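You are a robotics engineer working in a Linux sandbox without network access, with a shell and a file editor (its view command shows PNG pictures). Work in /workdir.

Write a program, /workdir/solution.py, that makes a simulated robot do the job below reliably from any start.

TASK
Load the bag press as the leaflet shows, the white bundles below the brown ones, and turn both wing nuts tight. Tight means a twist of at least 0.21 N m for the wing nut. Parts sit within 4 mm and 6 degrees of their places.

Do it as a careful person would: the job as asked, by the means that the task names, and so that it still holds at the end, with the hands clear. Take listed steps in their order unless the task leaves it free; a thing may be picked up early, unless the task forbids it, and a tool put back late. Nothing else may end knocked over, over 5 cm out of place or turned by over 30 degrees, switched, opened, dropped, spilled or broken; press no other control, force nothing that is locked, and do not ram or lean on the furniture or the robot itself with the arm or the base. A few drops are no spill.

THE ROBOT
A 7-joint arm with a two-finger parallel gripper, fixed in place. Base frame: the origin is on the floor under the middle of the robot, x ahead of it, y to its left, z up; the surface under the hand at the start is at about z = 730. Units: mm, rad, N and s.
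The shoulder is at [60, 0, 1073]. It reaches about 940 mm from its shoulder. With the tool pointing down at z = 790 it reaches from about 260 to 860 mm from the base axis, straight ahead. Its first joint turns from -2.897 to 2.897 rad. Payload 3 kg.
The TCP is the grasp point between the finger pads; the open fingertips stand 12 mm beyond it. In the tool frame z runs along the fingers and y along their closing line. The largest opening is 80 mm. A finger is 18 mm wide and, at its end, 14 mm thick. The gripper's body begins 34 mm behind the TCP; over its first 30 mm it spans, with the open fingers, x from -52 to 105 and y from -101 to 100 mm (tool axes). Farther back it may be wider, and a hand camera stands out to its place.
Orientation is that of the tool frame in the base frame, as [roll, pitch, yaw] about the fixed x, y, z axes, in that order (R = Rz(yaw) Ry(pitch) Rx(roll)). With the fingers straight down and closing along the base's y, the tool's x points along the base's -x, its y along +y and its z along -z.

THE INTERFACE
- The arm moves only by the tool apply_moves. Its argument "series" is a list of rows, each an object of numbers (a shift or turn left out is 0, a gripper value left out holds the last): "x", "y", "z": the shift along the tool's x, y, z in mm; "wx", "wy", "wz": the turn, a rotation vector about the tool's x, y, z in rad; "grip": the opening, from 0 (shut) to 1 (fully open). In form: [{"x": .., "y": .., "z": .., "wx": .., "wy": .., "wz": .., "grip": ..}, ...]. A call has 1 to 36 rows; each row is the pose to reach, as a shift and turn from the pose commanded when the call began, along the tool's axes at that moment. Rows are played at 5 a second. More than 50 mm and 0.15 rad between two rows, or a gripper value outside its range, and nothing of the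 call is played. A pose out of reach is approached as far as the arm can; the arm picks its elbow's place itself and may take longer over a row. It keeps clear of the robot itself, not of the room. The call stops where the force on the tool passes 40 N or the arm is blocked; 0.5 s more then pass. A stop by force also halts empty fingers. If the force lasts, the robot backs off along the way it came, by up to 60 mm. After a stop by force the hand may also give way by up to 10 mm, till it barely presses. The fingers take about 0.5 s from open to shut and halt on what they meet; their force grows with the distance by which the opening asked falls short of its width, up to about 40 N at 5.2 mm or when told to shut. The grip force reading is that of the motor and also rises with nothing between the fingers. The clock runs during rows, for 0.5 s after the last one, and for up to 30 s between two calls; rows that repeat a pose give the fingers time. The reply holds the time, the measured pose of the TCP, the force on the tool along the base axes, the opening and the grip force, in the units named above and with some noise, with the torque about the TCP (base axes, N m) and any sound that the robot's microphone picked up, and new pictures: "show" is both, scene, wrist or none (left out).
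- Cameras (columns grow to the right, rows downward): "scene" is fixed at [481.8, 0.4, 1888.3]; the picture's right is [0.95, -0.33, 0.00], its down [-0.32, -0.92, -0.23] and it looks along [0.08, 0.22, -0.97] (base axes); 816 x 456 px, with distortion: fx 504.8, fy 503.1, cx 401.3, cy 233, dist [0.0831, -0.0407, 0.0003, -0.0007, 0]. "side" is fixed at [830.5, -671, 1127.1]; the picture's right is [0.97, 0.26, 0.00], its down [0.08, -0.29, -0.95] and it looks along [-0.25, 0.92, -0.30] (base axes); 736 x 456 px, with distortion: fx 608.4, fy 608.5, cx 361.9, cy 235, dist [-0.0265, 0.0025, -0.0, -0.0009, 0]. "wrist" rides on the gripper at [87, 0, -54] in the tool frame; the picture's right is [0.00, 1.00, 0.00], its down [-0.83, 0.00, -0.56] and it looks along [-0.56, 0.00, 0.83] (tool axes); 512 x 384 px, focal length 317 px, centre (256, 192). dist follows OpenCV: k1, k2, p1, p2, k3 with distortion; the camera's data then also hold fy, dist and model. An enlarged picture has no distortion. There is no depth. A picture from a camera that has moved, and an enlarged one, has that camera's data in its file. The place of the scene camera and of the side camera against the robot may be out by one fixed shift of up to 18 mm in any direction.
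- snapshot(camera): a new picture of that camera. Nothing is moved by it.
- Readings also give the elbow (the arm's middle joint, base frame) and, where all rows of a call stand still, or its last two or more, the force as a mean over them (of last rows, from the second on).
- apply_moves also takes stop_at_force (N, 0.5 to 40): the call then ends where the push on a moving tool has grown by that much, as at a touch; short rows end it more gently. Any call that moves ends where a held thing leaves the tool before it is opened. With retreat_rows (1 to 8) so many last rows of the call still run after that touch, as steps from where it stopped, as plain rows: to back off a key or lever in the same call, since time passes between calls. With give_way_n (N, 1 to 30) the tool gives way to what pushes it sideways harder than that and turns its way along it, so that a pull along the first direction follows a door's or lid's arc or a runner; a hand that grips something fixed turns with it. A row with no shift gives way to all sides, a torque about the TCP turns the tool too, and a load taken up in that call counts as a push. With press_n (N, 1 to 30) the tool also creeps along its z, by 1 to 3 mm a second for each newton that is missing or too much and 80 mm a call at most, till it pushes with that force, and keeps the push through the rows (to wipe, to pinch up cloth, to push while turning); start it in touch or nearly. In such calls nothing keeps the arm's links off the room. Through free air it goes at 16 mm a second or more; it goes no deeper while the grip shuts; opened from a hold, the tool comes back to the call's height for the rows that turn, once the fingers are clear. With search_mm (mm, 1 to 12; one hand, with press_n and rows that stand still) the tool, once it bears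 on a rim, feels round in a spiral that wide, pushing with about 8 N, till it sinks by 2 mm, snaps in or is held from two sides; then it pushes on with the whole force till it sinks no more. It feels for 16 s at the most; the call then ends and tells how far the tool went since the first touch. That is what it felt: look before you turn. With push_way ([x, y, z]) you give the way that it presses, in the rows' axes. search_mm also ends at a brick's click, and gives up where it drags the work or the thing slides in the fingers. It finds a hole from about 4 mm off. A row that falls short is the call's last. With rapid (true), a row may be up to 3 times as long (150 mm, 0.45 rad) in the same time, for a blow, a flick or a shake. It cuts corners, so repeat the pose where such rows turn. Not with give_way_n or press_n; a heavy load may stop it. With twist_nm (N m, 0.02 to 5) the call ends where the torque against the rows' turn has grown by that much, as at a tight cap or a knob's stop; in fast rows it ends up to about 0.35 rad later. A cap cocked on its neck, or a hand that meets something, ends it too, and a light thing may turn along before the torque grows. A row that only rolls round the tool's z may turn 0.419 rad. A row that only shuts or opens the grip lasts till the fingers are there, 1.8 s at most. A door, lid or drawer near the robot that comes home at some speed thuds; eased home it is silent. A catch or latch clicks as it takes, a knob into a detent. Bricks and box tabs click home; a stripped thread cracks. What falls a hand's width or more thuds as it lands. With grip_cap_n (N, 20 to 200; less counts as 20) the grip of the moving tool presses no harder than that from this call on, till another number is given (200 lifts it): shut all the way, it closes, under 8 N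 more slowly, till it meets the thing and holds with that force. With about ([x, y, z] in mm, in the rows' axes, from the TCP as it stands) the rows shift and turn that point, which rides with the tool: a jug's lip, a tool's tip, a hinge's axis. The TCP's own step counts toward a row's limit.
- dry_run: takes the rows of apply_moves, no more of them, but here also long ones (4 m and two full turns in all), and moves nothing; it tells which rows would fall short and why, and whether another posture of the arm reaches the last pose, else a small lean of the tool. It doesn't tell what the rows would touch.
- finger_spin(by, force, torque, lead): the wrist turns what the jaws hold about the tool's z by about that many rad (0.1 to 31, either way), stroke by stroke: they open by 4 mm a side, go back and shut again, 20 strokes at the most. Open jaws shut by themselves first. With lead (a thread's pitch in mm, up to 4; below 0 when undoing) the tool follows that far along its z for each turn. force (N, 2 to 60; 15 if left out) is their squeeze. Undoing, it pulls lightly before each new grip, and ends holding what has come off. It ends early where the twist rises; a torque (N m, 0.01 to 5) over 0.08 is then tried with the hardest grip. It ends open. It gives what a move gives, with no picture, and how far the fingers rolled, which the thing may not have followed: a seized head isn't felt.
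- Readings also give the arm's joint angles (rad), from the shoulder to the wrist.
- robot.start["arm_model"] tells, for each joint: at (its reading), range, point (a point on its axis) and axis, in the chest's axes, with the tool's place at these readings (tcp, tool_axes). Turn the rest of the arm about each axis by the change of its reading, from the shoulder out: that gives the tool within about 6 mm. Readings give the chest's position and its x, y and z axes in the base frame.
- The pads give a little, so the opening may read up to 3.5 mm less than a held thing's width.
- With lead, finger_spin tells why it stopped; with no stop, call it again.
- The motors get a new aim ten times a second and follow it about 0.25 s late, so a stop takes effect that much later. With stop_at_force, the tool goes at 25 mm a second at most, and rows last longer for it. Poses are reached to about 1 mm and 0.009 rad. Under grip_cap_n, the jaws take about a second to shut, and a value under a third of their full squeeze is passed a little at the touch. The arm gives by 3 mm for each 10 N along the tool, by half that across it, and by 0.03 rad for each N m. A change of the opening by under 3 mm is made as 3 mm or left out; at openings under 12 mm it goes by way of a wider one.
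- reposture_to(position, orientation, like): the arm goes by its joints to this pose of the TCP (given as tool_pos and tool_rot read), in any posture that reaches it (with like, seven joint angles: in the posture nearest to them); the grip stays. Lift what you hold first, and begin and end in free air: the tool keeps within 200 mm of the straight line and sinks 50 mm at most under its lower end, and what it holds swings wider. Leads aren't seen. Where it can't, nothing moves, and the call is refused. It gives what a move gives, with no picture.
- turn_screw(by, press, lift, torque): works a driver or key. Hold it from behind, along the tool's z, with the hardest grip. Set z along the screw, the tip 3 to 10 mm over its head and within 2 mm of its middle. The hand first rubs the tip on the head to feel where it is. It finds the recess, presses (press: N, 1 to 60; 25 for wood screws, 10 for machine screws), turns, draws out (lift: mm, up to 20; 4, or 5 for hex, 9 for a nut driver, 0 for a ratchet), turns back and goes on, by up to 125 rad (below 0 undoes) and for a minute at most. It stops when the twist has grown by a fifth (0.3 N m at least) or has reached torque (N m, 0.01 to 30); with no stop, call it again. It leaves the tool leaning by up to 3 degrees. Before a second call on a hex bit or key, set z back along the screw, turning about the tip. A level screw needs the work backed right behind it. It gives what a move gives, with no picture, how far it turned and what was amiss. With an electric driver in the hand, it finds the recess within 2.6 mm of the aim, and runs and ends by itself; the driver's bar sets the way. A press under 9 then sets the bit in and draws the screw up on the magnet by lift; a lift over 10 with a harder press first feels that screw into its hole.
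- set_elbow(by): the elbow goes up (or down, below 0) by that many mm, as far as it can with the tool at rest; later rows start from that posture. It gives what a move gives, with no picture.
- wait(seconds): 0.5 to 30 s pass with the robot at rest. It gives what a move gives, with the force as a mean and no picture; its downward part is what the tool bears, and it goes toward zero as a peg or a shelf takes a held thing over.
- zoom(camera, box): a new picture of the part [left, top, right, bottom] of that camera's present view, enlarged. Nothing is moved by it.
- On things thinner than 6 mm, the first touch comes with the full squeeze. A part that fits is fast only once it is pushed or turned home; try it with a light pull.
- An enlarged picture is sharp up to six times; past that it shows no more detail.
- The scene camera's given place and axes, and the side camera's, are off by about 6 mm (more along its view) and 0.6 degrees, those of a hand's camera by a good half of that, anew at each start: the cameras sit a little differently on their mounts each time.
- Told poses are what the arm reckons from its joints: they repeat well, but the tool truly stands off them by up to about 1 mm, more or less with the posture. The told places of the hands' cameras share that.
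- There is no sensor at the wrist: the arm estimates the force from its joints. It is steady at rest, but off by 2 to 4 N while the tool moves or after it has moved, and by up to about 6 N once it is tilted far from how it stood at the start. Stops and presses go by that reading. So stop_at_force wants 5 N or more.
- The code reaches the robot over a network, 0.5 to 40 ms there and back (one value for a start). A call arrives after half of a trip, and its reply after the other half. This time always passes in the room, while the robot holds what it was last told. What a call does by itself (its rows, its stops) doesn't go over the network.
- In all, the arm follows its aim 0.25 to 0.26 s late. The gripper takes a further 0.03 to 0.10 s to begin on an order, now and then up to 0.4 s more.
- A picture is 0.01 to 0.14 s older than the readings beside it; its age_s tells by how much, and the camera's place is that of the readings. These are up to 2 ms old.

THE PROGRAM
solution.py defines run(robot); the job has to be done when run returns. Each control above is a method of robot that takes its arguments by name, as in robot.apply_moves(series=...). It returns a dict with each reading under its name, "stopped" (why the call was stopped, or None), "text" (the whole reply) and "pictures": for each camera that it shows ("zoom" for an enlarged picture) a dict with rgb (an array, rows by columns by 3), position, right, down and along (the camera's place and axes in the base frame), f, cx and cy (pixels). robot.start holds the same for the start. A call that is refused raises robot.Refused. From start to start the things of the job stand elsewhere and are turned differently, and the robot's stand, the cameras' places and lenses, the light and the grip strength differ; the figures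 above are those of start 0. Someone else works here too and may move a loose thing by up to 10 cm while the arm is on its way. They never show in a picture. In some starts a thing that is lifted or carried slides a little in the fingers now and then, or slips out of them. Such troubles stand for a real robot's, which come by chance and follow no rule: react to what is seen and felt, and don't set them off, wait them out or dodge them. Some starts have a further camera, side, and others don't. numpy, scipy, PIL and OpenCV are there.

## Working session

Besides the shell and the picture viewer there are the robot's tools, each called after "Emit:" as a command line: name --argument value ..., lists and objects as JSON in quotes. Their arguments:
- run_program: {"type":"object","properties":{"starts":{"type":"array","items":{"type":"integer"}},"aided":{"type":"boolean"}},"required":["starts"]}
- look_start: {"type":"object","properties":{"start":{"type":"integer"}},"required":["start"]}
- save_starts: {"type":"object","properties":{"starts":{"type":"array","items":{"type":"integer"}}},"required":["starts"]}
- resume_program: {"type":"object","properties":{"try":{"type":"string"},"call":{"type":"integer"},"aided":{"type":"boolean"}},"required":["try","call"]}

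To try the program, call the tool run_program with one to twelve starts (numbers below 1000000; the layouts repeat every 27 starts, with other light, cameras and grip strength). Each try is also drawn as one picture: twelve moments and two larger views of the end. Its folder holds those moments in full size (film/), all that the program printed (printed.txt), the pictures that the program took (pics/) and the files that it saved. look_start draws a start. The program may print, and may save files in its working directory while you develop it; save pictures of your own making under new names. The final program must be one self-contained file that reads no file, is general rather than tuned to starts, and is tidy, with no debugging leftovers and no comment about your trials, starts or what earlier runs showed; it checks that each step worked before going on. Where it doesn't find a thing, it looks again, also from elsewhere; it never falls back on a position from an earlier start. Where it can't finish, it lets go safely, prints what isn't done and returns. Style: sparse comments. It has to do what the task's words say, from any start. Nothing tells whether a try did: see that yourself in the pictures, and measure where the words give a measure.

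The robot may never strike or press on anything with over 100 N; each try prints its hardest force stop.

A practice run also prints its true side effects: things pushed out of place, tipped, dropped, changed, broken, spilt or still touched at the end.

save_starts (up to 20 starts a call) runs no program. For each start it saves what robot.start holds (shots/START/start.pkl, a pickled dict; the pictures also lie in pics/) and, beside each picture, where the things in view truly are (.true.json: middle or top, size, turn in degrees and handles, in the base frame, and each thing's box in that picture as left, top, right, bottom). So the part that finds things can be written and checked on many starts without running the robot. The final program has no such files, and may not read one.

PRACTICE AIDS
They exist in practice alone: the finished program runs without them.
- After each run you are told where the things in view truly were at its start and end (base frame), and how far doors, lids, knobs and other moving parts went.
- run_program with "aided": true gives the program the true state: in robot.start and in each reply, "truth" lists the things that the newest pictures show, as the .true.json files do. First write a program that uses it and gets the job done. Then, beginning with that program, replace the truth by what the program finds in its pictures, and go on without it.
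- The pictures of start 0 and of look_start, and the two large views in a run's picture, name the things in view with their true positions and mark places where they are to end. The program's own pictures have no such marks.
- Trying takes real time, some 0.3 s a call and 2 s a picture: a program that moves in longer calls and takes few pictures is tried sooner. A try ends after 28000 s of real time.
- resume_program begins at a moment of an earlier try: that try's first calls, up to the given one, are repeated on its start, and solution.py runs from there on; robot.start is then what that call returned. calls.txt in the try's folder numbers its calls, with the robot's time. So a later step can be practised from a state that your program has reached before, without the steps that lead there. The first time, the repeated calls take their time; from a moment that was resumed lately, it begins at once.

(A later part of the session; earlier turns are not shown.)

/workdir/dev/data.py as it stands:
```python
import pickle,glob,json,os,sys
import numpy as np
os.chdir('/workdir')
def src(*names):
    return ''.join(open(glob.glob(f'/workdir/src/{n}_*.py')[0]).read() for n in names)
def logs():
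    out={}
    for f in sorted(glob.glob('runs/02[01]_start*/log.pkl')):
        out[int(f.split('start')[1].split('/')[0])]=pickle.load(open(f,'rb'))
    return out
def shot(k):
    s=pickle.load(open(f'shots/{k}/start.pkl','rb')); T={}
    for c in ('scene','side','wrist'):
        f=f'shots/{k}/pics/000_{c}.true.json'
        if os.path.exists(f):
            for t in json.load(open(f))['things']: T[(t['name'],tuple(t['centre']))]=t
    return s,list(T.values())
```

```bash
cd /workdir; cat src/i_eyes.py src/j_job.py; cat dev/trace.py
```

```text
# ---------------------------------------------------------------- looking

def outline_of(kind):
    return {"washer": washer_outline, "nut": nut_outline}.get(kind, lambda eye: slab_outline(kind, eye))


def stands(nut):
    return nut.pose.R[2, 2] > 0.9


def lies_flat(nut):
    return abs(nut.pose.R[2, 2]) < 0.15 and abs(nut.pose.R[2, 1]) < 0.15


class Eyes:
    def __init__(self, robot, hand):
        self.hand, self.arm, self.plan, self.room = hand, hand.arm, hand.plan, hand.room
        self.chain, self.wrist = self.arm.chain, self.plan.camera
        self.scene = Camera(robot, "scene")
        first = View(robot.start["pictures"]["scene"])
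        self.middle = first.on_level(first.middle, TABLE)

    def park(self, other_side=False):
        """Takes the arm out of the scene camera's way."""
        middle = self.chain.azimuth(self.room.bed.p if self.room.bed else self.middle)
        side = -1 if (middle > 0) != other_side else 1
        azimuth = np.clip(middle + side * radians(82), -radians(105), radians(105))
        self.hand.fly(Pose(self.chain.polar(azimuth, 340, TABLE + 350), hand(azimuth + pi)), 80)

    def wanted(self):
        """How many of each slab lie about."""
        placed = [part.kind for part in self.room.press()]
        return {kind: (ORDER.count(kind) or 1) - placed.count(kind) for kind in COLOUR_OF}

    def likely(self, view):
        return lambda thing: 260 < self.chain.radius(thing.pose.p) < 960 \
            and not self.room.hidden(middle_of(thing), view.pose.p)

    def read_scene(self, view):
        room, likely = self.room, self.likely(view)
        slabs = find_all_slabs(view, self.middle, 900, 3, self.wanted(), likely)
        for slab in slabs:
            slab.pose = fit_slab(view, slab.kind, slab.pose)[0].lifted_to(TABLE)
        room.things = (find_leaflet(view, self.middle) or room.of("leaflet")) + slabs
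        room.things += filter(likely, find_metal(view, self.middle, 900, 2, room.things + room.press()))

    def survey(self, other_side=False):
        self.park(other_side)
        view = self.scene.snapshot()
        self.read_scene(view)
        return view

    def slabs_in(self, view, middle):
        found = []
        for slab in find_all_slabs(view, middle, 330, 2, self.wanted(), self.likely(view)):
            pose, share = fit_slab(view, slab.kind, slab.pose)
            if share > 0.5:
                found.append(Thing(slab.kind, pose.lifted_to(TABLE), share))
        return found

    def get_bearings(self):
        """Finds the press and the parts, and calibrates both cameras on them."""
        room = self.room
        for other_side in (False, True, False):
            scene = self.survey(other_side)
            if not room.of("bed"):
                continue
            rough = room.of("bed")[0].pose
            azimuth = self.chain.azimuth(rough.p)
            self.hand.fly(Pose(at_height(rough.p, TABLE + 290), hand(azimuth + pi)), 80)
            beds = find_slabs(self.wrist.snapshot(), "bed", rough.p, 300, 2, 1)
            if beds:
                break
        else:
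            raise Trouble("the press isn't to be found")
        seen = [thing for thing in room.things if thing.kind in COLOUR_OF]
        room.forget(room.of("bed")[0])
        room.bed = beds[0].pose
        pairs = [(rough.p, room.bed.p)]
        for view in self.calibrate():
            pairs[0] = rough.p, room.bed.p
            for slab, old in product(self.slabs_in(view, room.bed.p), seen):
                if slab.kind == old.kind and length(slab.pose.p - room.bed.p - old.pose.p + rough.p) < 20:
                    pairs.append((old.pose.p, slab.pose.p))
        self.register(scene, pairs)
        self.read_scene(self.scene.corrected(scene))
        room.mark_area()

    def register(self, view, pairs):
        """Shifts, turns and raises the scene camera so that it sees things where they were measured."""
        seen, measured = (np.array([complex(*p[:2]) for p in side]) for side in zip(*pairs))
        a, b = seen - seen.mean(), measured - measured.mean()
        gain = (np.vdot(a, b) + 1e4) / (np.vdot(a, a) + 1e4)
        eye, R = view.told.p, yawed(np.angle(gain))
        foot = measured.mean() + gain * (complex(*eye[:2]) - seen.mean())
        self.scene.base = Pose(np.array([foot.real, foot.imag, TABLE + abs(gain) * (eye[2] - TABLE)]) - R @ eye, R)

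    def calibrate(self):
        """Looks at the bed and its studs from opposite sides; gives the wide views."""
        arm, room, wrist = self.arm, self.room, self.wrist
        views, offsets = [], []

        def look(end, view):
            views.append((end, view))
            offsets.append(view.told.p - (arm.pose @ wrist.eye).p)

        for turn in (pi, 0):
            self.hand.fly(Pose(at_height(room.bed.p, TABLE + 290), hand(self.chain.azimuth(room.bed.p) + turn)))
            look(0, wrist.snapshot())
        self.adjust(views, 12)
        for angle in sorted((room.bed.yaw, room.bed.yaw + pi), key=lambda a: self.plan.roll_to(Pose(room.bed.p, hand(a)))):
            for end in (-1, 1):
                tip = room.stud(end)
                self.hand.fly(Pose(tip + 60 * UP - 45 * way(angle), hand(angle)))
                look(end, wrist.zoom(tip, 22))
                arm.move(Pose(tip + 22 * UP, hand(angle)))
                look(end, wrist.zoom(tip, 22))
        wrist.base = frame(*-np.mean(offsets, axis=0))
        for reach in (12, 3, 2):
            miss = self.adjust(views, reach)
        if miss > 1:
            raise Trouble("the hand's camera couldn't be calibrated")
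        return [wrist.corrected(view) for end, view in views if not end]

    def adjust(self, views, reach):
        """Fits the bed's pose and the camera's mount to all the views; gives the usual miss in mm."""
        bed, wrist = self.room.bed, self.wrist
        corners = skin_of("bed", 300)[1::2]
        sightings = []
        for end, view in views:
            wrist.corrected(view)
            if end:
                points = np.array([[end * STUD_X, 0, STUD_HEIGHT]])
                seen = fit_stud(view, self.room.stud(end), reach)[0].p[None]
            else:
                reaches = np.maximum(reach * np.array([1, 0.75, 0.5, 0.35, 0.25, 0.15]), 1.5)
                pose, _ = fit_pose([view], outline_of("bed"), bed, [5, 5, 5, 0.02, 0.02, 0.03], reaches)
                points, seen = corners, pose.place(corners)
            rays = view.pose.local(seen)
            sightings.append((wrist.base @ view.told, points, rays[:, :2] / rays[:, 2:], 0.3 if end else 0.6))
        spread = np.array([30, 30, 0.7, 0.2, 4, 4, 5, 0.01, 0.01, 0.01])

        def poses(x):
            return bed.lifted_to(TABLE) @ frame(*x[:4]), frame().nudged(x[4:])

        def misses(x):
            placed, mount = poses(x)
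            parts = [x / spread]
            for told, points, rays, error in sightings:
                local = (told @ mount).local(placed.place(points))
                parts.append((local[:, :2] - rays * local[:, 2:]).ravel() / error)
            return np.concatenate(parts)

        fit = least_squares(misses, np.zeros(10), x_scale=spread, loss="soft_l1", f_scale=2)
        self.room.bed, wrist.mount = poses(fit.x)
        return 0.3 * float(np.median(np.abs(fit.fun[10:])))

    def find_studs(self):
        """Measures again where the press stands."""
        room = self.room
        angle = min((room.bed.yaw, room.bed.yaw + pi), key=lambda a: self.plan.roll_to(Pose(room.bed.p, hand(a))))
        tips = []
        for end in (-1, 1):
            tip = room.stud(end)
            self.hand.fly(Pose(tip + 60 * UP - 45 * way(angle), hand(angle)), 80)
            pose, share = fit_stud(self.wrist.zoom(tip, 18), tip, 8)
            tips.append(pose.p)
        if abs(length(tips[1] - tips[0]) - 2 * STUD_X) > 2:
            raise Trouble("the studs aren't where they were")
        room.bed = Pose(at_height(np.mean(tips, axis=0), room.bed.p[2]), yawed(heading(tips[1] - tips[0])))

    def look_along(self, slab, skip=0):
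        top = slab.pose.place([0, 0, SIZES[slab.kind][2]])
        angles = slab.pose.yaw, slab.pose.yaw + pi
        for pose in islice(self.plan.viewpoints(top + UP, angles, SIZES[slab.kind][0] / 2 - 50), skip, None):
            self.hand.fly(pose, 80)
            return self.wrist.snapshot()
        raise Trouble(f"no place to look at the {slab.kind} from")

    def measure_slab(self, slab):
        """Looks till it is found where it was expected; None if it isn't there."""
        room, failures = self.room, 0
        for _ in range(4):
            found = self.slabs_in(self.look_along(slab, failures), slab.pose.p)
            for thing in found:
                room.add(thing)
            near = [thing for thing in found if thing.kind == slab.kind and length(thing.pose.p - slab.pose.p) < 150]
            if not near:
                failures += 1
                if failures == 2:
                    break
                continue
            room.forget(slab)
            expected, slab = slab.pose, min(near, key=lambda thing: length(thing.pose.p - slab.pose.p))
            if length(slab.pose.p - expected.p) < 20 and abs(wrap(slab.pose.yaw - expected.yaw, pi)) < 0.15:
                return slab
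        room.forget(slab)
        return None

    def measure_metal(self, thing):
        """Tells a washer from a nut, from two sides; None if it is neither."""
        room, point = self.room, middle_of(thing)
        room.forget(thing)
        views = []
        for pose in self.plan.viewpoints(point + 15 * UP):
            if views and pose.apart(self.arm.pose)[1] < 0.5:
                continue
            self.hand.fly(pose, 80)
            views.append(self.wrist.zoom(point, 50))
            if len(views) == 2:
                break
            fits = {"nut": fit_nut(views[0], point, 25),
                    "washer": fit_washer(views[0], point, 25, TABLE + np.array([0, 8, 16]))}
            kind = max(fits, key=lambda kind: fits[kind][1])
            guess, share = fits[kind]
            if share < 0.55:
                return None
            point = middle_of(Thing(kind, guess))
        if not views:
            return None
        spread = [3, 3, 3, 0.15, 0.15, 0.15 * (kind == "nut")]
        pose, share = fit_pose(views, outline_of(kind), guess, spread, [4, 3, 2, 1.5, 1, 0.8, 0.7])
        found = Thing(kind, pose, share)
        room.add(found)
        return found

    def check(self, thing, limit):
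        """A last look from close above."""
        if thing.kind in COLOUR_OF:
            pose, share = fit_slab(self.wrist.snapshot(), thing.kind, thing.pose)
        else:
            view = self.wrist.zoom(middle_of(thing), 32)
            pose, share = fit_pose([view], outline_of(thing.kind), thing.pose, [1, 1, 1, 0.03, 0.03, 0.03], [2.5, 2, 1.5, 1, 0.7])
        if share < 0.4 or length(pose.p - thing.pose.p) > limit:
            raise Trouble(f"the {thing.kind} isn't where it was")

    def in_hand(self):
        """Measures how the held thing sits in the fingers."""
        held, tool = self.hand.held, self.arm.pose
        guess = tool @ held.pose
        if held.kind in COLOUR_OF:
            view, spread, reaches = self.wrist.snapshot(), [3, 1, 3, 0.01, 0.08, 0.02], [4, 3, 2, 1.2, 0.8, 0.5]
        else:
            view, spread, reaches = self.wrist.zoom(tool.p, 28), [2, 1, 2, 0.02, 0.1, 0.02], [2.5, 2, 1.5, 1, 0.7, 0.5]
        pose, share = fit_pose([view], outline_of(held.kind), guess, spread, reaches)
        return guess.inverse() @ pose, share

    def top_slab(self, kind):
        """The slab just laid on the stack, posed in the bed's frame."""
        expected = self.room.bed @ frame(z=self.room.top())
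        view = self.look_along(Thing(kind, expected))
        guesses = [expected @ frame(yaw=radians(turn)) for turn in range(-30, 31, 2)]
        _, pose = search_edges(view, outline_of(kind), guesses, 30, 1.2)[0]
        pose, share = fit_pose([view], outline_of(kind), pose, [4, 4, 1, 0, 0, 0.03], [3, 2, 1.5, 1.2])
        return Thing(kind, self.room.bed.inverse() @ pose, share)

    def nut_on(self, end, angle, z):
        """The nut on a stud, seen from almost straight above."""
        tip = self.room.stud(end)
        self.hand.fly(Pose(tip + 75 * UP - 45 * way(angle), hand(angle)), 70)
        guesses = [Pose(at_height(tip, z), yawed(radians(turn))) for turn in range(0, 180, 6)]
        view = self.wrist.zoom(tip, 40)
        pose, share = best_fit(view, nut_outline, guesses, 8, 0.5, [2, 2, 2, 0.02, 0.02, 0.1], 2)
        return Thing("nut", pose, share)


# ---------------------------------------------------------------- the job

TWIST = 0.42
LEAD = 1.5


class Job:
    def __init__(self, robot):
        self.arm, self.room = Arm(robot), Room()
        self.plan = Planner(self.arm, HandCamera(self.arm), self.room)
        self.hand = Hand(self.arm, self.plan, self.room)
        self.eyes = Eyes(robot, self.hand)
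        self.chain = self.arm.chain

    def steps(self):
        yield "finding the press", self.eyes.get_bearings, ()
        for number, kind in enumerate(ORDER, 1):
            yield f"layer {number} ({kind})", self.load, (kind,)
        for number, end in enumerate((-1, 1), 1):
            yield f"washer {number}", self.fit_washer, (end,)
        for number, end in enumerate((-1, 1), 1):
            yield f"wing nut {number}", self.start_nut, (end,)
        yield "tightening the wing nuts", self.tighten, ()

    def attempt(self, step, *args):
        for left in range(5, -1, -1):
            try:
                return step(*args)
            except Trouble:
                if not left:
                    raise
                self.recover()

    def recover(self):
        """Ends with the hand empty and up; what it held goes back where it was taken."""
        arm, hand = self.arm, self.hand
        if hand.held and hand.holds():
            hand.set_down(hand.grasp.tool)
        hand.held = None
        hand.rise()
        arm.grip(80)

    def searches(self):
        """Ever wider ways to look for a part."""
        yield
        yield self.eyes.survey()
        yield self.eyes.survey(other_side=True)

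    def find_slab(self, kind):
        for _ in self.searches():
            for slab in sorted(self.room.of(kind), key=lambda slab: (not self.plan.slab_grasp(slab, slab), self.chain.radius(slab.pose.p))):
                slab = self.eyes.measure_slab(slab)
                if slab:
                    return slab
        raise Trouble(f"no {kind} is to be found")

    def find_metal(self, kind):
        room = self.room
        for _ in self.searches():
            places = room.of(kind)
            if kind == "washer":
                places += [Thing("metal", rest.pose @ frame(x, 0, 8)) for rest in room.of("rest") for x in (-70, -25, 25, 70)
                           if room.bed.local(rest.pose.place([x, 0, 0]))[0] ** 2 < room.bed.local(rest.pose.p)[0] ** 2]
            for place in places + sorted(room.of("metal"), key=lambda thing: -thing.score):
                thing = self.eyes.measure_metal(place)
                if thing and thing.kind == kind:
                    return thing
        raise Trouble(f"no {kind} is to be found")

    def pick(self, thing, grasp):
        if not grasp:
            raise Trouble(f"no room to get at the {thing.kind}")
        self.hand.hover(grasp, 42 if thing.kind in COLOUR_OF else 32)
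        self.eyes.check(thing, 3)
        self.hand.take(thing, grasp)

    def pick_slab(self, kind):
        slab = self.find_slab(kind)
        for _ in range(8):
            grasp = self.plan.slab_grasp(slab, slab)
            if grasp:
                return self.pick(slab, grasp)
            self.hand.drag(slab)
            slab = self.eyes.measure_slab(slab) or self.find_slab(kind)
        raise Trouble(f"the {kind} can't be brought into reach")

    def hold_over(self, targets, gap):
        """Brings the held thing over the handiest of the targets, gap above the studs; gives the tool's pose there."""
        tools = [target @ self.hand.held.pose.inverse() for target in targets]
        target, tool = min((pair for pair in zip(targets, tools) if self.plan.reaches(pair[1])),
                           key=lambda pair: self.plan.roll_to(pair[1]))
        self.hand.fly(tool)
        self.eyes.in_hand()
        self.arm.settle(tool.shifted((self.room.stud(1)[2] + gap - target.p[2]) * UP))
        return tool

    def load(self, kind):
        arm, room = self.arm, self.room
        self.pick_slab(kind)
        tool = self.hold_over([room.bed @ frame(z=room.top(), yaw=end) for end in (0, pi)], 4)
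        arm.lower(tool.p[2] - 2, 8)
        self.hand.check_hold()
        if arm.pose.p[2] > tool.p[2] + 3:
            raise Trouble(f"the {kind} doesn't go down")
        self.hand.release()
        slab = self.eyes.top_slab(kind)
        room.parts.append(Thing(kind, frame(z=room.top())))
        self.eyes.find_studs()

    def fit_washer(self, end):
        arm, room = self.arm, self.room
        washer = self.find_metal("washer")
        self.pick(washer, self.plan.washer_grasp(washer))
        seat = at_height(room.stud(end), room.bed.p[2] + room.top())
        tool = self.hold_over([Pose(seat, yawed(radians(turn))) for turn in range(0, 360, 15)], 3)
        arm.lower(tool.p[2] + 1, 8)
        self.hand.check_hold()
        if arm.pose.p[2] > tool.p[2] + 5:
            raise Trouble("the washer doesn't go down")
        self.hand.release()
        self.hand.rise()

    def stand_nut(self):
        """Turns a nut upright on the table, moving it to a handier place first where need be."""
        hand, plan = self.hand, self.plan
        nut = self.find_metal("nut")
        for _ in range(8):
            grasp = plan.standing_grasp(nut) if stands(nut) else None
            if grasp:
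                return nut, grasp
            grasp = plan.raising_grasp(nut, nut) if lies_flat(nut) else None
            if grasp:
                self.pick(nut, grasp)
                pitch = radians(-28 if grasp.pitch > 0 else 45)
                tool = plan.setting_down(pitch, 64)
                lowest = tool.place(hand.held.pose.place(circle(np.zeros(3), HUB_RADIUS, 16)[0]))[:, 2].min()
                tool = tool.shifted((TABLE - lowest) * UP)
            else:
                grasp = plan.loose_grasp(nut)
                self.pick(nut, grasp)
                tool = plan.setting_down(grasp.pitch, 64, lambda tool: plan.raising_grasp(Thing("nut", tool @ hand.held.pose), None))
            nut = self.eyes.measure_metal(hand.set_down(tool)) or self.find_metal("nut")
        raise Trouble("the nut won't stand")

    def start_nut(self, end):
        arm, room = self.arm, self.room
        self.eyes.find_studs() if end < 0 else None
        self.pick(*self.stand_nut())
        tip = room.stud(end)
        upright = Pose(tip, hand(self.chain.azimuth(tip) + pi + 3.1))
        tool = self.hold_over([Pose(tip, (upright @ self.hand.held.pose).R)], 3)
        arm.lower(tool.p[2] - 4, 7)
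        self.hand.check_hold()
        arm.roll(4.9, 0, 0.25, press_n=6)
        if arm.pose.p[2] > tool.p[2] - 2.5:
            raise Trouble("the nut doesn't take on the thread")
        self.hand.release()
        self.hand.rise()
        self.screw(end, 4)

    def screw(self, end, strokes, step=0.4):
        """Turns a nut by its hub; gives how far it went before the twist rose, or None if it didn't."""
        arm, chain, room = self.arm, self.chain, self.room
        seat = room.bed.p[2] + room.top() + SIZES["washer"][2]
        nut = self.eyes.nut_on(end, chain.azimuth(room.stud(end)) + pi + 1.5, seat)
        tools = [Pose(at_height(nut.pose.p, seat + 14), hand(nut.pose.yaw + side * pi / 2)) for side in (-1, 1)]
        tool = min((tool for tool in tools if chain.solve(tool, 0.15) is not None), key=chain.roll_of)
        self.hand.fly(tool, 62)
        arm.settle(tool.shifted(28 * UP))
        if not arm.lower(tool.p[2], 8) and arm.pose.p[2] > tool.p[2] + 3:
            raise Trouble("the hand met something over the nut")
        for left in range(strokes - 1, -1, -1):
            if not 15 < arm.grip(0, grip_cap_n=200) < 24:
                arm.grip(62)
                raise Trouble("the grip missed the nut's hub")
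            before = arm.joints[6]
            angle = min(pi, chain.high[6] - 0.2 - before)
            free = arm.roll(angle, LEAD * angle / (2 * pi), step, twist_nm=TWIST)
            turned = arm.joints[6] - before
            arm.grip(62)
            if not free or not left:
                break
            arm.roll(-pi, -LEAD * angle / (2 * pi), 0.41)
        self.hand.rise()
        return None if free else turned

    def tighten(self):
        """By turns, till each nut has been found tight twice."""
        tight = {-1: 0, 1: 0}
        for end in (-1, 1) * 14:
            tight[end] = 0 if self.screw(end, 1, 0.15) is None else tight[end] + 1
            if min(tight.values()) >= 2:
                return
        raise Trouble("the nuts don't get tight")


def run(robot):
    job = Job(robot)
    steps = list(job.steps())
    for done, (_, step, args) in enumerate(steps):
        try:
            job.attempt(step, *args)
        except (Trouble, robot.Refused) as trouble:
            print(f"Stopped, since {trouble}. Not done: {', '.join(name for name, _, _ in steps[done:])}.")
            break
    job.recover()
    job.eyes.park()


# ======== dev trace
import traceback as _tb, time as _time, pickle as _pickle
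_LOG=open('log.txt','w'); _D=[0]; _N=[0]; _P=[0]; _JOB=[None]; _TRUTH=[None]
def _f(x):
    if isinstance(x,Pose):
        e=Rotation.from_matrix(x.R)
        if x.R[2,2]<-.5: s='h%.1f/%.1f'%(math.degrees(x.yaw),math.degrees(math.asin(x.R[2,0])))
        else: s='%.1f/%.1f/%.1f'%tuple(e.as_euler('ZYX',degrees=True))
        return '<%.1f %.1f %.1f %s>'%(*x.p,s)
    if isinstance(x,Thing): return '%s%s%.2f'%(x.kind,_f(x.pose),x.score)
    if isinstance(x,Grasp): return 'G%s%d'%(_f(x.tool),x.opening)
    if isinstance(x,np.ndarray): return str(np.round(x,1).tolist()) if x.size<8 else 'arr'
    if isinstance(x,(list,tuple)): return '['+' '.join(_f(y) for y in x[:4])+(' +%d'%(len(x)-4) if len(x)>4 else '')+']'
    if isinstance(x,(float,np.floating)): return '%.2f'%x
    if isinstance(x,(str,int,bool,np.bool_)) or x is None: return str(x)
    return '.'
def say(*a): _LOG.write('  '*_D[0]+' '.join(x if isinstance(x,str) else _f(x) for x in a)+'\n'); _LOG.flush()
def _wrap(owner,name,deep=True,after=None):
    fn=getattr(owner,name) if owner else globals()[name]
    def w(*a,**k):
        b=a[1:] if owner else a
        if deep: say('>',name,*b,'#%d'%_N[0]); _D[0]+=1
        try: r=fn(*a,**k)
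        except Trouble as e:
            if deep: _D[0]-=1
            if not getattr(e,'said',0): say('!!',name,str(e)); e.said=1
            raise
        if deep: _D[0]-=1
        if not deep: say('=',name,*b,'->',r,*(after(a[0]) if after else ()))
        elif r is not None or after: say('<',name,r,*(after(a[0]) if after else ()))
        return r
    if owner: setattr(owner,name,w)
    else: globals()[name]=w
for _n in 'load fit_washer start_nut stand_nut screw tighten recover pick hold_over'.split():
    if hasattr(Job,_n): _wrap(Job,_n)
for _n in 'take set_down drag'.split(): _wrap(Hand,_n)
for _n in 'get_bearings measure_slab measure_metal check'.split(): _wrap(Eyes,_n)
for _n in 'in_hand top_slab nut_on slabs_in'.split(): _wrap(Eyes,_n,False)
_wrap(Eyes,'adjust',False,lambda s:(s.room.bed,s.wrist.mount,s.wrist.base))
_wrap(Eyes,'register',False,lambda s:(s.scene.base,))
_wrap(Eyes,'find_studs',False,lambda s:(s.room.bed,))
_wrap(Eyes,'read_scene',False,lambda s:tuple(s.room.things))
_st=lambda s:(s.pose,'F',np.array(s.reply['force']),'T',s.reply['ft_torque'][2],'op',s.opening,str(s.reply['stopped'] or '')[15:45])
for _n in 'lower roll grip'.split(): _wrap(Arm,_n,False,_st)
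_wrap(Arm,'settle',False,lambda s:(s.pose,))
_wrap(Planner,'drag',False)
_fp=fit_pose
def fit_pose(views,outline,guess,spread,reaches):
    r=_fp(views,outline,guess,spread,reaches)
    import sys
    if sys._getframe(1).f_code.co_name=='check' or sys._getframe(2).f_code.co_name=='check': say('fit',guess.inverse()@r[0],r[1])
    return r
_NAME={'press bed':'bed','white bag bundle':'white bundle','brown bag bundle':'brown bundle','press board':'board','press beam':'beam','wing nut':'nut'}
class _Robot:
    def __init__(s,r): s._r=r; s.start=r.start; s.Refused=r.Refused
    def __getattr__(s,n):
        fn=getattr(s._r,n)
        def w(**k):
            o=fn(**k); _N[0]+=1
            if n in('snapshot','zoom'):
                say('pic #%d %s'%(_N[0],k['camera']))
                j=_JOB[0]; T=o.get('truth')
                if T and j and j.hand.held:
                    mine=j.arm.pose@j.hand.held.pose; m=middle_of(Thing(j.hand.held.kind,mine))
                    t=min(T,key=lambda t:length(np.array(t['centre'])-m)); say('  truth held',t['name'],(np.array(t['centre'])-m)@j.arm.pose.R,wrap(t['yaw']-math.degrees(mine.yaw),180),t['tilt'])
            if n=='reposture_to': say('reposture #%d'%_N[0])
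            if o.get('stopped') and not(k.get('stop_at_force') or k.get('twist_nm')): say('STOP #%d'%_N[0],str(o['stopped']))
            for key in set(o)-set(s.start)-{'truth','mean force',*[x for x in o if x.startswith('stopped')],"joints allow a turn about the tool's z of"}:
                if n=='apply_moves': say('key',key,str(o[key])[:80])
            return o
        return w
_init=Job.__init__
def _i(s,r): _init(s,r); _JOB[0]=s
Job.__init__=_i
_run=run
def run(robot):
    t=_time.process_time()
    try: _run(_Robot(robot))
    except Exception: say(_tb.format_exc()); print(_tb.format_exc()[-600:])
    say('END calls',_N[0],'cpu',_time.process_time()-t,'time',_JOB[0].arm.reply['time_s'])
    if 'truth' in robot.start:
        T=robot.snapshot(camera='scene')['truth']; b=[t for t in T if t['name']=='press bed']
        if b:
            B=Pose(at_height(b[0]['centre'],0),yawed(radians(b[0]['yaw'])))
            say('FINAL',' '.join('%s(%.0f,%.0f,%.0f,%.0f)'%(_NAME.get(t['name'],t['name'])[:3],*B.local(t['centre']),wrap(t['yaw']-b[0]['yaw'],180)*(t['size'][0]>100)) for t in sorted(T,key=lambda t:t['centre'][2]) if t['name'] not in('press bed','washer rest','leaflet')))
```

```bash
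cd /workdir; ls; ls runs 2>/dev/null | tail -20; ls dev; cat dev/lg dev/ed.py; cat dev/runlog.py; cat dev/t_plan.py; nproc
```

```text
__pycache__
dev
pics
runs
shots
solution.py
src
start0
tmp
019_start0
020_start14
020_start22
021_start1
021_start12
021_start15
021_start17
021_start20
021_start26
021_start4
021_start6
022_start0
023_start1
023_start2
023_start3
023_start4
023_start5
023_start6
023_start7
023_start8
base0.py
build.sh
data.py
e1.py
e10.py
e11.py
e12.py
e13.py
e14.py
e15.py
e2.py
e3.py
e4.py
e5.py
e6.py
e7.py
e8.py
e9.py
ed.py
lg
mont.py
runlog.py
s1.py
t_bun.py
t_cal.py
t_cal2.py
t_cal3.py
t_cal4.py
t_close.py
t_col.py
t_find.py
t_ik.py
t_lay.py
t_met.py
t_nut0.py
t_p2.py
t_p3.py
t_p4.py
t_plan.py
t_rooms.py
t_stud.py
trace.py
#!/bin/bash
# lg RUN_START [pattern]
f=$(ls -d /workdir/runs/$1*/log.txt | head -1)
grep -v -e '^ *pic #' -e 'key joints' -e 'key mean' -e 'reposture #' $f | sed 's/^ *//; s/ -> None//; s#/0.0/0.0>#>#g' | grep -E "${2:-.}" | cut -c1-${3:-170}
import glob
def path(n): return glob.glob(f'/workdir/src/{n}_*.py')[0]
def sub(n, old, new):
    s=open(path(n)).read(); assert s.count(old)==1,(n,old,s.count(old)); open(path(n),'w').write(s.replace(old,new))
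def between(n, a, b, new):
    s=open(path(n)).read(); assert s.count(a)==1,(n,a,s.count(a)); i=s.index(a); j=s.index(b,i) if b else len(s); open(path(n),'w').write(s[:i]+new+s[j:])
exec(open('/workdir/dev/data.py').read()); exec(src('a','b','c','d','e','f'))
import re
from PIL import Image
np.set_printoptions(precision=2,suppress=True,linewidth=200)
def P(s):
    a=s.split(); return Pose(np.array(a[:3],float),Rotation.from_euler('ZYX',[float(x) for x in a[3].split('/')],degrees=True).as_matrix())
class Run:
    def __init__(s,name):
        s.dir=glob.glob(f'runs/{name}')[0]; s.lines=[l.strip() for l in open(s.dir+'/log.txt')]
        a=[l for l in s.lines if l.startswith('= adjust')][-1]; s.bed,s.mount,s.base=[P(x) for x in re.findall(r'<([^>]*)>',a.split('->')[1])]
        s.files=dict(zip([int(l.split()[1][1:]) for l in s.lines if l.startswith('pic #')],sorted((f for f in glob.glob(s.dir+'/pics/*.png') if '/000_' not in f),key=lambda f:int(f.split('/')[-1].split('_')[0]))))
        r=[l for l in s.lines if l.startswith('= register')]
        s.scene=P(re.findall(r'<([^>]*)>',r[-1].split('->')[1])[0]) if r else frame()
    def view(s,n):
        f=s.files[n]; pic=json.load(open(f[:-3]+'json')); pic['rgb']=np.array(Image.open(f).convert('RGB'))
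        v=View(pic); v.raw=pic['rgb']; v.pose=s.scene@v.told if 'scene' in f else s.base@v.told@s.mount
        return v
    def pic_before(s,i):
        while not s.lines[i].startswith('pic #'): i-=1
        return int(s.lines[i].split()[1][1:])
    def table(s):
        return s.view([int(l.split()[1][1:]) for l in s.lines if l.startswith('pic #') and 'wrist' in l][1]).table_tone()
def draw(v,pose,outline,s=1,im=None):
    if im is None: im=cv2.resize(v.raw,None,fx=s,fy=s,interpolation=cv2.INTER_CUBIC)
    for u in v.project(pose.place(outline(pose.local(v.pose.p))[0])): cv2.circle(im,tuple(int(c) for c in np.round((u+.5)*s-.5)),1,(255,0,255),-1)
    return im
def sheet(ims,cols,out='tmp/m1.png',scale=1):
    ims=[cv2.resize(i,None,fx=scale,fy=scale,interpolation=cv2.INTER_AREA) for i in ims]; ims+=[ims[0]*0]*(-len(ims)%cols)
    Image.fromarray(np.vstack([np.hstack(ims[i:i+cols]) for i in range(0,len(ims),cols)])).save(out)
exec(open('/workdir/dev/data.py').read()); exec(src('a','b','c','d','e','f','g'))
import time
R_=pickle.load(open('tmp/rooms.pkl','rb'))
class Rb: pass
def setup(k):
    s,_=shot(k); r=Rb(); r.start=s; arm=Arm(r); room=Room()
    room.things=[Thing(n,Pose(p.copy(),R)) for n,p,R in R_[k]]
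    b=room.of('bed')[0]; room.forget(b); room.bed=b.pose; room.mark_area()
    return room,Planner(arm,HandCamera(arm),room)
def sim(k):
    room,plan=setup(k); msg=[]; t0=time.time()
    for kind in ORDER:
        slab=plan.first_of(kind)[0] if hasattr(plan,'first_of') else min(room.of(kind),key=lambda s:(not plan.slab_grasp(s,s),plan.chain.radius(s.pose.p)))
        for i in range(9):
            if plan.slab_grasp(slab,slab): break
            d=plan.drag(slab)
            if not d:
                g=plan.awkward_grasp(slab,slab)
                if not g: msg.append('FAIL '+kind); break
                room.forget(slab); held=Thing(kind,g.tool.inverse()@slab.pose)
                t=plan.setting_down(held,g.pitch,70,lambda l:plan.slab_grasp(l,None,least=3)); msg.append('awk%d/%d'%(held.pose.p[0],math.degrees(g.pitch))); break
            tool,sh=d
            slab.pose=slab.pose.shifted(sh[-1]); msg.append('%s:%d/%d'%(kind[:3],length(sh[-1]),round(math.degrees(math.asin(tool.R[2,0])))))
        room.forget(slab); room.parts.append(Thing(kind,frame(z=room.top())))
    for i in range(2):
        G=[(w,plan.washer_grasp(w)) for w in room.of('washer')]; G.sort(key=lambda g:g[1] is None); w,g=G[0]
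        if not g: msg.append('FAIL washer')
        elif g.tool.p[2]>757 or g.pitch: msg.append('w%d/%d'%(g.tool.p[2],round(math.degrees(g.pitch))))
        room.forget(w)
    for i in range(2):
        G=[(n,plan.raising_grasp(n,n),plan.loose_grasp(n)) for n in room.of('nut')]; G.sort(key=lambda g:(g[1] is None,g[2] is None)); n,g,l=G[0]
        msg.append('raise%d'%round(math.degrees(g.pitch)) if g else 'loose%d'%round(math.degrees(l.pitch)) if l else 'FAIL nut')
        room.forget(n)
    print(k,'%.0fs'%(time.time()-t0),' '.join(msg),flush=True)
if __name__=='__main__':
    from multiprocessing import Pool
    Pool(2).map(sim,[int(a) for a in sys.argv[1:]] or range(27),1)
2
```

View /workdir/start0/pics/000_scene.png

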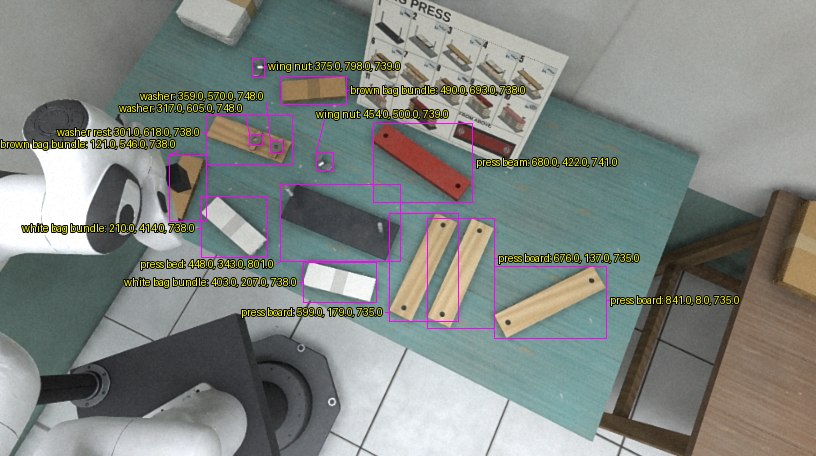

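```bash
cd /workdir; for k in 022_start0 023_start1 023_start2 023_start3 023_start4 023_start5 023_start6 023_start7 023_start8; do echo == $k; dev/lg $k 'in_hand|top_slab|STOP|truth held' 120 | sed 's/= in_hand//; s/= top_slab/TOP/' | head -44 | paste -sd' ' | sed 's/truth held/\n  T/g' | cut -c1-230; done 2>&1 | head -90
```

```text
== 022_start0

  T white bag bundle [-0.6, -0.9, -0.1] 0.62 0  -> [<0.5 0.1 0.5 0.1/0.2/0.0> 0.61] TOP white bundle -> white bundle<-1.1 -1.3 13.8 -0.1>0.80 
  T press board [-1.1, 0.3, -0.2] -0.49 0  -> [<-0.0 -0.1 -0.2 -0.1/0.0/-0.0> 0.99] TOP board -> board<-0.6 -0.8 30.1 0.0>0.90 
  T white bag bundle [-0.6, 0.7, 0.5] -0.27 0  -> [<0.1 0.1 -0.4 0.2/-1.1/-0.1> 0.54] TOP white bundle -> white bundle<-0.8 0.1 39.8 0.3>0.75 
  T press board [-0.9, 0.8, 0.1] -0.47 0  -> [<-0.0 -0.2 -0.0 -0.1/-0.0/-0.0> 0.99] TOP board -> board<-0.8 -0.6 56.2 0.0>0.94 
  T brown bag bundle [-2.2, 0.5, 0.3] -0.50 0  -> [<0.3 -0.6 0.3 -0.2/0.4/0.0> 0.60] TOP brown bundle -> brown bundle<-0.4 -1.1 65.8 -0.4>0.73 
  T press board [-0.3, 0.3, 0.3] 0.30 0  -> [<0.0 -0.0 -0.3 -0.1/-0.1/-0.0> 0.99] TOP board -> board<-0.3 -0.2 81.9 -0.2>0.93 
  T brown bag bundle [-2.0, 0.9, -0.4] 0.58 0  -> [<0.4 0.3 0.0 0.5/-0.7/-0.1> 0.56] TOP brown bundle -> brown bundle<1.1 -0.3 91.9 0.2>0.71 
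  T press beam [0.2, -0.6, -0.3] 0.67 0  -> [<0.0 0.0 0.1 0.2/0.1/0.0> 0.98] TOP beam -> beam<0.2 -0.8 107.9 0.1>0.91 
  T washer [0.5, 0.2, -0.7] -39.98 1  -> [<-0.3 -0.2 1.4 0.0/-0.4/-0.9> 0.97] 
  T washer [1.3, 0.6, -1.2] -39.11 1  -> [<-0.4 -0.5 0.9 -0.0/-0.5/-1.1> 0.98] 
  T wing nut [-1.2, -0.7, -0.2] 0.53 0  -> [<-1.4 -0.4 1.1 -0.2/-2.9/0.3> 0.70] 
  T wing nut [-1.1, 0.0, 0.0] 0.71 0  -> [<-1.1 -0.0 1.3 0.3/-3.3/-0.2> 0.67]
== 023_start1

  T white bag bundle [-0.8, -0.5, 0.2] 0.41 0  -> [<-0.2 0.2 0.1 0.3/0.6/-0.0> 0.62] TOP white bundle -> white bundle<-0.4 -0.8 13.8 0.0>0.85 
  T press board [0.3, -0.2, 0.2] -0.12 0  -> [<0.0 0.1 -0.1 -0.1> 0.91] TOP board -> board<-0.7 -0.3 30.7 0.1>0.83 
  T white bag bundle [-1.0, 0.4, 0.2] 0.42 0  -> [<-1.0 -0.7 0.6 0.2/0.0/0.1> 0.49] TOP white bundle -> white bundle<0.2 0.0 39.9 -0.2>0.84 
  T press board [-0.6, -0.3, -0.2] -0.10 0  -> [<-0.0 0.1 -0.1 0.0/-0.0/0.0> 0.93] TOP board -> board<0.4 -0.9 56.7 0.2>0.87 
  T brown bag bundle [-1.2, 0.6, -0.2] 0.37 0  -> [<0.6 0.3 0.4 0.3/0.2/0.1> 0.59] TOP brown bundle -> brown bundle<-0.4 -0.3 65.8 0.0>0.82 
  T press board [-1.4, 0.5, 0.4] 0.15 0  -> [<-0.0 0.0 -0.4 -0.0/0.1/-0.0> 0.97] TOP board -> board<1.1 -0.2 82.6 0.0>0.87 
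  T brown bag bundle [-1.6, 0.6, -0.1] 0.41 0  -> [<-0.1 0.3 -1.6 0.1/-2.9/0.0> 0.43] TOP brown bundle -> brown bundle<1.0 -0.5 91.9 0.3>0.83
== 023_start2

  T white bag bundle [-1.3, 0.1, 0.2] -0.69 0  -> [<-1.0 -0.0 0.3 -0.3/-0.2/-0.1> 0.51] TOP white bundle -> white bundle<-0.4 -0.6 13.9 -0.3>0.74 
  T press board [-1.1, -0.0, 0.5] 0.20 0  -> [<-0.0 -0.1 -0.5 0.1/0.5/-0.0> 0.99] TOP board -> board<-1.6 -0.1 29.7 0.1>0.84 
  T white bag bundle [-1.7, -0.2, -0.0] 0.28 0  -> [<-0.6 0.2 0.6 0.5/1.0/0.1> 0.45] TOP white bundle -> white bundle<-0.2 -0.5 39.8 0.5>0.74 
  T press board [-2.2, 0.3, 0.3] 0.09 0  -> [<-0.0 -0.0 -0.5 -0.2/0.5/-0.0> 0.97] TOP board -> board<0.6 -0.4 55.6 0.1>0.87 
  T brown bag bundle [-2.2, 0.4, 0.2] 0.18 0  -> [<-1.6 0.3 0.0 0.0/0.4/-0.1> 0.38] TOP brown bundle -> brown bundle<-0.0 -0.6 65.9 0.0>0.73 
  T press board [-2.2, 0.1, -0.2] 0.02 0  -> [<-0.0 0.1 -0.3 -0.0/0.5/0.0> 0.99] TOP board -> board<0.4 -0.5 81.7 0.1>0.86 
  T brown bag bundle [-2.2, -0.5, -0.3] 0.04 0  -> [<-0.8 0.1 0.1 -0.0/0.2/0.0> 0.40] TOP brown bundle -> brown bundle<-0.8 -0.4 91.9 0.1>0.70 
  T press beam [-2.0, -0.0, 0.4] 0.21 0  -> [<-0.0 -0.3 -0.3 -0.0/0.4/0.0> 0.99] TOP beam -> beam<-1.7 -0.3 107.9 -0.1>0.76 
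  T washer [-1.1, 0.3, -2.6] -42.72 2  -> [<0.5 -0.3 1.4 0.0/6.7/0.1> 0.45] 
  T washer [-0.8, -0.0, -1.9] -42.90 2  -> [<0.2 -0.1 0.9 -0.0/6.8/0.1> 0.43] 
  T washer [-1.4, -0.7, -3.9] -44.25 3  -> [<-0.3 0.4 0.0 -0.0/-1.1/-0.7> 0.40] 
  T wing nut [0.0, -0.5, -1.9] -0.12 0  -> [<1.0 -0.0 0.8 0.1/-2.3/0.1> 0.60] 
  T wing nut [0.4, -0.2, -2.8] 0.07 2  -> [<-0.4 -0.3 1.8 -0.6/0.9/-1.0> 0.57]
== 023_start3

  T white bag bundle [-1.1, 0.2, 2.1] -0.58 6  -> [<0.8 -0.5 -0.4 -0.1/-1.2/0.1> 0.40] TOP white bundle -> white bundle<0.1 -0.6 13.8 -0.1>0.87 
  T press board [0.6, -0.7, -0.2] 0.36 0  -> [<0.0 -0.2 -0.2 0.1/-0.2/-0.0> 0.97] TOP board -> board<-0.4 -0.9 30.7 0.0>0.85 
  T white bag bundle [0.8, 0.2, 0.6] -0.61 0  -> [<-2.9 0.3 0.6 -0.4/0.3/-0.1> 0.65] TOP white bundle -> white bundle<2.3 0.2 39.8 -0.1>0.83 
  T press board [0.7, 0.3, -0.3] -0.45 0  -> [<0.0 -0.0 -0.0 0.0/-0.1/-0.0> 0.97] TOP board -> board<-0.4 -0.4 56.7 -0.2>0.91 
  T brown bag bundle [0.9, 0.0, -0.4] -0.25 0  -> [<-1.6 -0.4 0.6 0.0/-0.7/0.1> 0.62] TOP brown bundle -> brown bundle<0.3 -0.6 65.8 -0.1>0.83 
  T press board [-0.4, -0.7, 0.1] 0.09 0  -> [<0.0 -0.2 -0.4 0.1/0.0/-0.0> 0.99] TOP board -> board<0.9 -0.2 82.0 0.4>0.91
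== 023_start4

  T white bag bundle [-0.5, -0.1, -0.5] -0.15 0  -> [<0.1 -0.1 0.5 -0.2/-0.6/0.1> 0.51] TOP white bundle -> white bundle<0.1 -0.9 13.8 -0.3>0.77 STOP #81 stopped in row 4: the held thing left the tool; the commanded pose is now th
  T press board [0.2, -0.7, 0.4] -0.07 0  -> [<-0.0 -0.0 -0.3 -0.1/0.1/-0.0> 0.96] TOP board -> board<0.9 0.4 30.4 -0.2>0.89 
  T white bag bundle [0.2, 0.1, 0.2] -0.18 0  -> [<1.1 0.3 0.3 -0.1/0.2/-0.1> 0.61] TOP white bundle -> white bundle<-0.3 0.6 39.8 -0.4>0.79 
  T press board [0.8, -0.0, -0.3] 0.10 0  -> [<-0.0 -0.0 -0.5 0.1/0.1/-0.0> 0.98] TOP board -> board<-0.5 -0.3 56.2 -0.1>0.91 
  T brown bag bundle [0.3, 0.1, -0.3] -0.15 0  -> [<-0.4 0.1 -0.4 0.1/1.3/0.0> 0.52] TOP brown bundle -> brown bundle<0.2 0.4 65.8 -0.2>0.77 STOP #227 stopped in row 6: the held thing left the tool; the commanded pose is now the m
  T press board [-0.1, 0.0, 0.4] -0.13 0  -> [<0.0 0.2 -0.5 -0.0/-0.2/0.0> 0.99] TOP board -> board<-0.1 0.1 82.3 0.0>0.93 
  T brown bag bundle [0.3, 0.4, 0.1] 0.05 0  -> [<-0.4 -0.3 -0.2 0.0/-0.6/0.1> 0.55] TOP brown bundle -> brown bundle<-1.0 -0.1 91.9 -0.3>0.74 
  T press beam [1.1, -0.7, 0.0] -0.36 0  -> [<0.0 -0.1 -0.1 0.0/-0.3/0.0> 0.99] TOP beam -> beam<0.6 0.0 108.1 0.2>0.88 
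  T washer [0.2, 0.2, 0.2] -49.03 0  -> [<0.1 0.5 -0.4 0.0/0.3/-0.2> 0.94] 
  T washer [0.5, 0.7, -0.6] -48.82 1  -> [<0.1 0.4 0.8 0.0/-0.3/-0.6> 0.98] 
  T wing nut [0.0, 0.7, 0.4] -0.15 0  -> [<1.5 -0.1 0.8 -0.3/2.6/-0.4> 0.66] STOP #556 stopped in row 6: the held thing left the tool; the commanded pose is now the measured one 
  T wing nut [0.6, 0.6, 0.1] 0.22 0  -> [<1.1 0.3 0.3 0.1/3.1/0.0> 0.67]
== 023_start5

  T white bag bundle [-0.8, 0.8, -0.1] 0.03 0  -> [<0.3 -0.6 -0.3 -0.0/0.7/0.1> 0.64] TOP white bundle -> white bundle<-0.6 -0.5 13.7 0.0>0.85 
  T press board [-0.9, 0.5, 0.6] -0.10 0  -> [<0.0 -0.1 -0.7 0.1/0.1/-0.0> 0.98] TOP board -> board<0.4 -0.4 30.3 0.4>0.92 
  T white bag bundle [-0.8, 0.2, -0.2] -0.23 0  -> [<-0.5 0.0 0.5 0.1/-0.1/-0.0> 0.61] TOP white bundle -> white bundle<-0.3 0.1 39.7 0.2>0.87 
  T press board [-0.7, 0.0, 2.9] -0.36 3  -> [<0.2 0.0 -3.7 -0.1/-3.0/0.0> 0.98] TOP board -> board<0.4 0.6 56.4 0.2>0.90 
  T brown bag bundle [-0.7, 0.1, 0.0] 0.01 0  -> [<-0.0 0.1 -0.1 0.2/-0.8/-0.1> 0.57] TOP brown bundle -> brown bundle<-0.7 0.1 65.8 0.3>0.84 
  T press board [-1.0, -0.1, -0.3] -0.17 0  -> [<0.0 0.2 -0.2 -0.0/0.1/0.0> 0.99] TOP board -> board<0.0 0.3 82.2 -0.1>0.89 
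  T brown bag bundle [-0.6, -0.3, 2.4] 0.04 3  -> [<-2.4 -0.4 -0.7 0.1/-2.0/0.0> 0.56] TOP brown bundle -> brown bundle<-0.4 -0.2 91.8 0.0>0.75 
  T press beam [0.4, -0.2, -0.2] -0.30 0  -> [<0.0 0.1 -0.1 -0.1/-0.1/-0.0> 0.99] TOP beam -> beam<0.2 -0.4 108.1 0.1>0.82 
  T washer [-0.2, 0.3, -0.2] -51.09 1  -> [<-0.3 0.4 0.7 -0.0/-0.1/-0.9> 0.96] 
  T washer [0.4, -0.6, -0.8] -49.87 1  -> [<0.2 0.1 1.0 0.0/-0.0/-0.7> 0.91]
== 023_start6

  T white bag bundle [-1.3, 0.8, -0.3] -0.01 0  -> [<-1.8 0.2 -0.5 0.2/-0.8/-0.0> 0.50] TOP white bundle -> white bundle<-0.5 -1.1 13.8 -0.1>0.83 
  T press board [0.1, 0.2, 0.1] -0.22 0  -> [<0.0 -0.2 -0.2 0.0/0.0/-0.0> 0.98] TOP board -> board<-0.2 -0.6 30.4 0.1>0.86 
  T white bag bundle [-1.0, -0.2, 0.0] 0.76 0  -> [<1.4 -0.3 1.0 0.2/0.3/0.1> 0.58] TOP white bundle -> white bundle<0.3 -0.1 39.8 0.3>0.82 
  T press board [-0.4, 0.4, 0.4] -0.37 0  -> [<0.0 0.1 -0.7 -0.0/-0.0/0.0> 0.98] TOP board -> board<-0.8 -0.7 56.3 -0.0>0.91 
  T brown bag bundle [-0.5, -0.3, 3.7] 0.59 6  -> [<1.1 -0.5 0.7 0.1/-1.0/0.0> 0.26] TOP brown bundle -> brown bundle<0.4 -0.8 65.9 -0.1>0.79 
  T press board [1.0, 0.4, -0.3] -0.27 0  -> [<0.0 -0.3 -0.5 0.0/-0.0/-0.0> 0.98] TOP board -> board<0.4 0.4 81.9 0.1>0.91 
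  T brown bag bundle [1.0, 0.1, -0.5] -0.46 0  -> [<-2.3 0.3 0.7 -0.3/-1.5/0.1> 0.46] TOP brown bundle -> brown bundle<-2.2 -0.1 91.9 -0.3>0.73
== 023_start7

  T white bag bundle [-1.0, 0.2, -0.2] 0.31 0  -> [<-0.6 0.1 -0.4 -0.2/1.2/0.0> 0.67] TOP white bundle -> white bundle<-0.1 -1.2 13.8 0.1>0.79 
  T press board [-0.1, -0.1, -0.4] 0.58 0  -> [<0.0 -0.4 -0.4 0.1/-0.0/-0.0> 0.97] TOP board -> board<-0.3 -1.1 30.2 0.1>0.93 
  T white bag bundle [0.1, -0.2, 0.4] 0.39 0  -> [<0.3 0.0 0.1 0.1/1.4/-0.0> 0.57] TOP white bundle -> white bundle<0.3 -0.4 39.8 -0.0>0.75 
  T press board [0.4, 0.4, -0.2] 0.50 0  -> [<-0.0 0.5 -0.4 0.0/-0.0/0.0> 0.99] TOP board -> board<-0.8 -0.0 56.2 0.1>0.92 
  T brown bag bundle [1.5, -0.5, -0.4] 0.61 0  -> [<-1.4 -0.1 -0.7 -0.0/-1.0/-0.1> 0.59] TOP brown bundle -> brown bundle<2.4 -0.5 65.8 0.1>0.78 
  T press board [1.0, 0.1, 0.3] 0.34 0  -> [<0.0 0.3 -0.4 -0.1/0.1/0.0> 0.98] TOP board -> board<-0.7 -0.5 82.3 -0.3>0.89 
  T brown bag bundle [0.6, -0.4, 1.6] -0.69 3  -> [<-2.2 -0.0 -1.2 -0.1/-2.3/0.1> 0.66] TOP brown bundle -> brown bundle<-1.8 -0.7 91.9 -0.1>0.78 
```

```bash
cd /workdir; cat dev/t_p3.py; cat dev/t_p4.py; cat dev/data.py; ls shots | wc -l; ls shots | tr '\n' ' '
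```

```text
__name__='x'; exec(open('/workdir/dev/t_plan.py').read())
from PIL import Image
ims=[]
for k in (11,12):
    room,plan=setup(k); c=plan.chain
    w=sorted(room.of('white bundle'),key=lambda s:c.radius(s.pose.p)); room.forget(w[0]); w=w[1]
    room.forget(min(room.of('board'),key=lambda s:c.radius(s.pose.p)))
    print(k,c.radius(w.pose.p),math.degrees(wrap(w.pose.yaw-c.azimuth(w.pose.p),pi)))
    rows=[]
    for cost,g in plan.slab_grasps(w,range(-60,61,20),(0,12,-12,24,-24,34)):
        if g.opening==62 and plan.reaches(g.tool):
            b=g.tool.place(BODY); worst=min(room.obstacles(),key=lambda t:gap_to(b,t))
            rows.append((round(room.spare(g.tool,62,w),1),round(math.degrees(g.pitch)),round((g.tool.inverse()@w.pose).p[0]),worst.kind,round(clearance(g.tool.place(fingers(62)),room.obstacles(w)),1)))
    print(sorted(rows)[::-1][:6])
    im=np.full((500,700,3),(90,160,150),np.uint8); az=c.azimuth(room.bed.p); S=.8
    def px(p):
        q=yawed(-az)@(np.array([p[0],p[1],0])-at_height(c.shoulder,0)); return np.array([520-q[1]*S,830-q[0]*S])
    for r in (794,880): cv2.circle(im,(520,830),int(r*S),(0,0,0),1)
    for t in room.obstacles():
        P=t.pose.place([[-210,0,0],[210,0,0],[210,135,0],[-210,135,0]]) if t.kind=='leaflet' else t.pose.place(skin_of(t.kind,300))
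        cv2.polylines(im,[cv2.convexHull(np.int32([px(p) for p in P]))],True,(255,255,255) if t is w else (0,0,0),2)
    ims.append(im)
Image.fromarray(np.hstack(ims)).save('tmp/m1.png')
__name__='x'; exec(open('/workdir/dev/t_plan.py').read())
room,plan=setup(12); c=plan.chain
w=max(room.of('white bundle'),key=lambda s:c.radius(s.pose.p))
for d in(0,12):
  m=Thing(w.kind,w.pose.shifted(-d*way(c.azimuth(room.bed.p))))
  print(sorted([(round(c.slack(g.tool)),round(math.degrees(g.pitch)),round((g.tool.inverse()@m.pose).p[0]),round(room.spare(g.tool,62,w)),plan.reaches(g.tool)) for _,g in plan.slab_grasps(m,range(-60,61,20),(0,12,-12,24,-24,34)) if g.opening==62])[::-1][:6])
import pickle,glob,json,os,sys
import numpy as np
os.chdir('/workdir')
def src(*names):
    return ''.join(open(glob.glob(f'/workdir/src/{n}_*.py')[0]).read() for n in names)
def logs():
    out={}
    for f in sorted(glob.glob('runs/02[01]_start*/log.pkl')):
        out[int(f.split('start')[1].split('/')[0])]=pickle.load(open(f,'rb'))
    return out
def shot(k):
    s=pickle.load(open(f'shots/{k}/start.pkl','rb')); T={}
    for c in ('scene','side','wrist'):
        f=f'shots/{k}/pics/000_{c}.true.json'
        if os.path.exists(f):
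            for t in json.load(open(f))['things']: T[(t['name'],tuple(t['centre']))]=t
    return s,list(T.values())
30
0 1 10 11 12 13 14 15 16 17 18 19 2 20 21 22 23 24 25 26 27 28 29 3 4 5 6 7 8 9 
```

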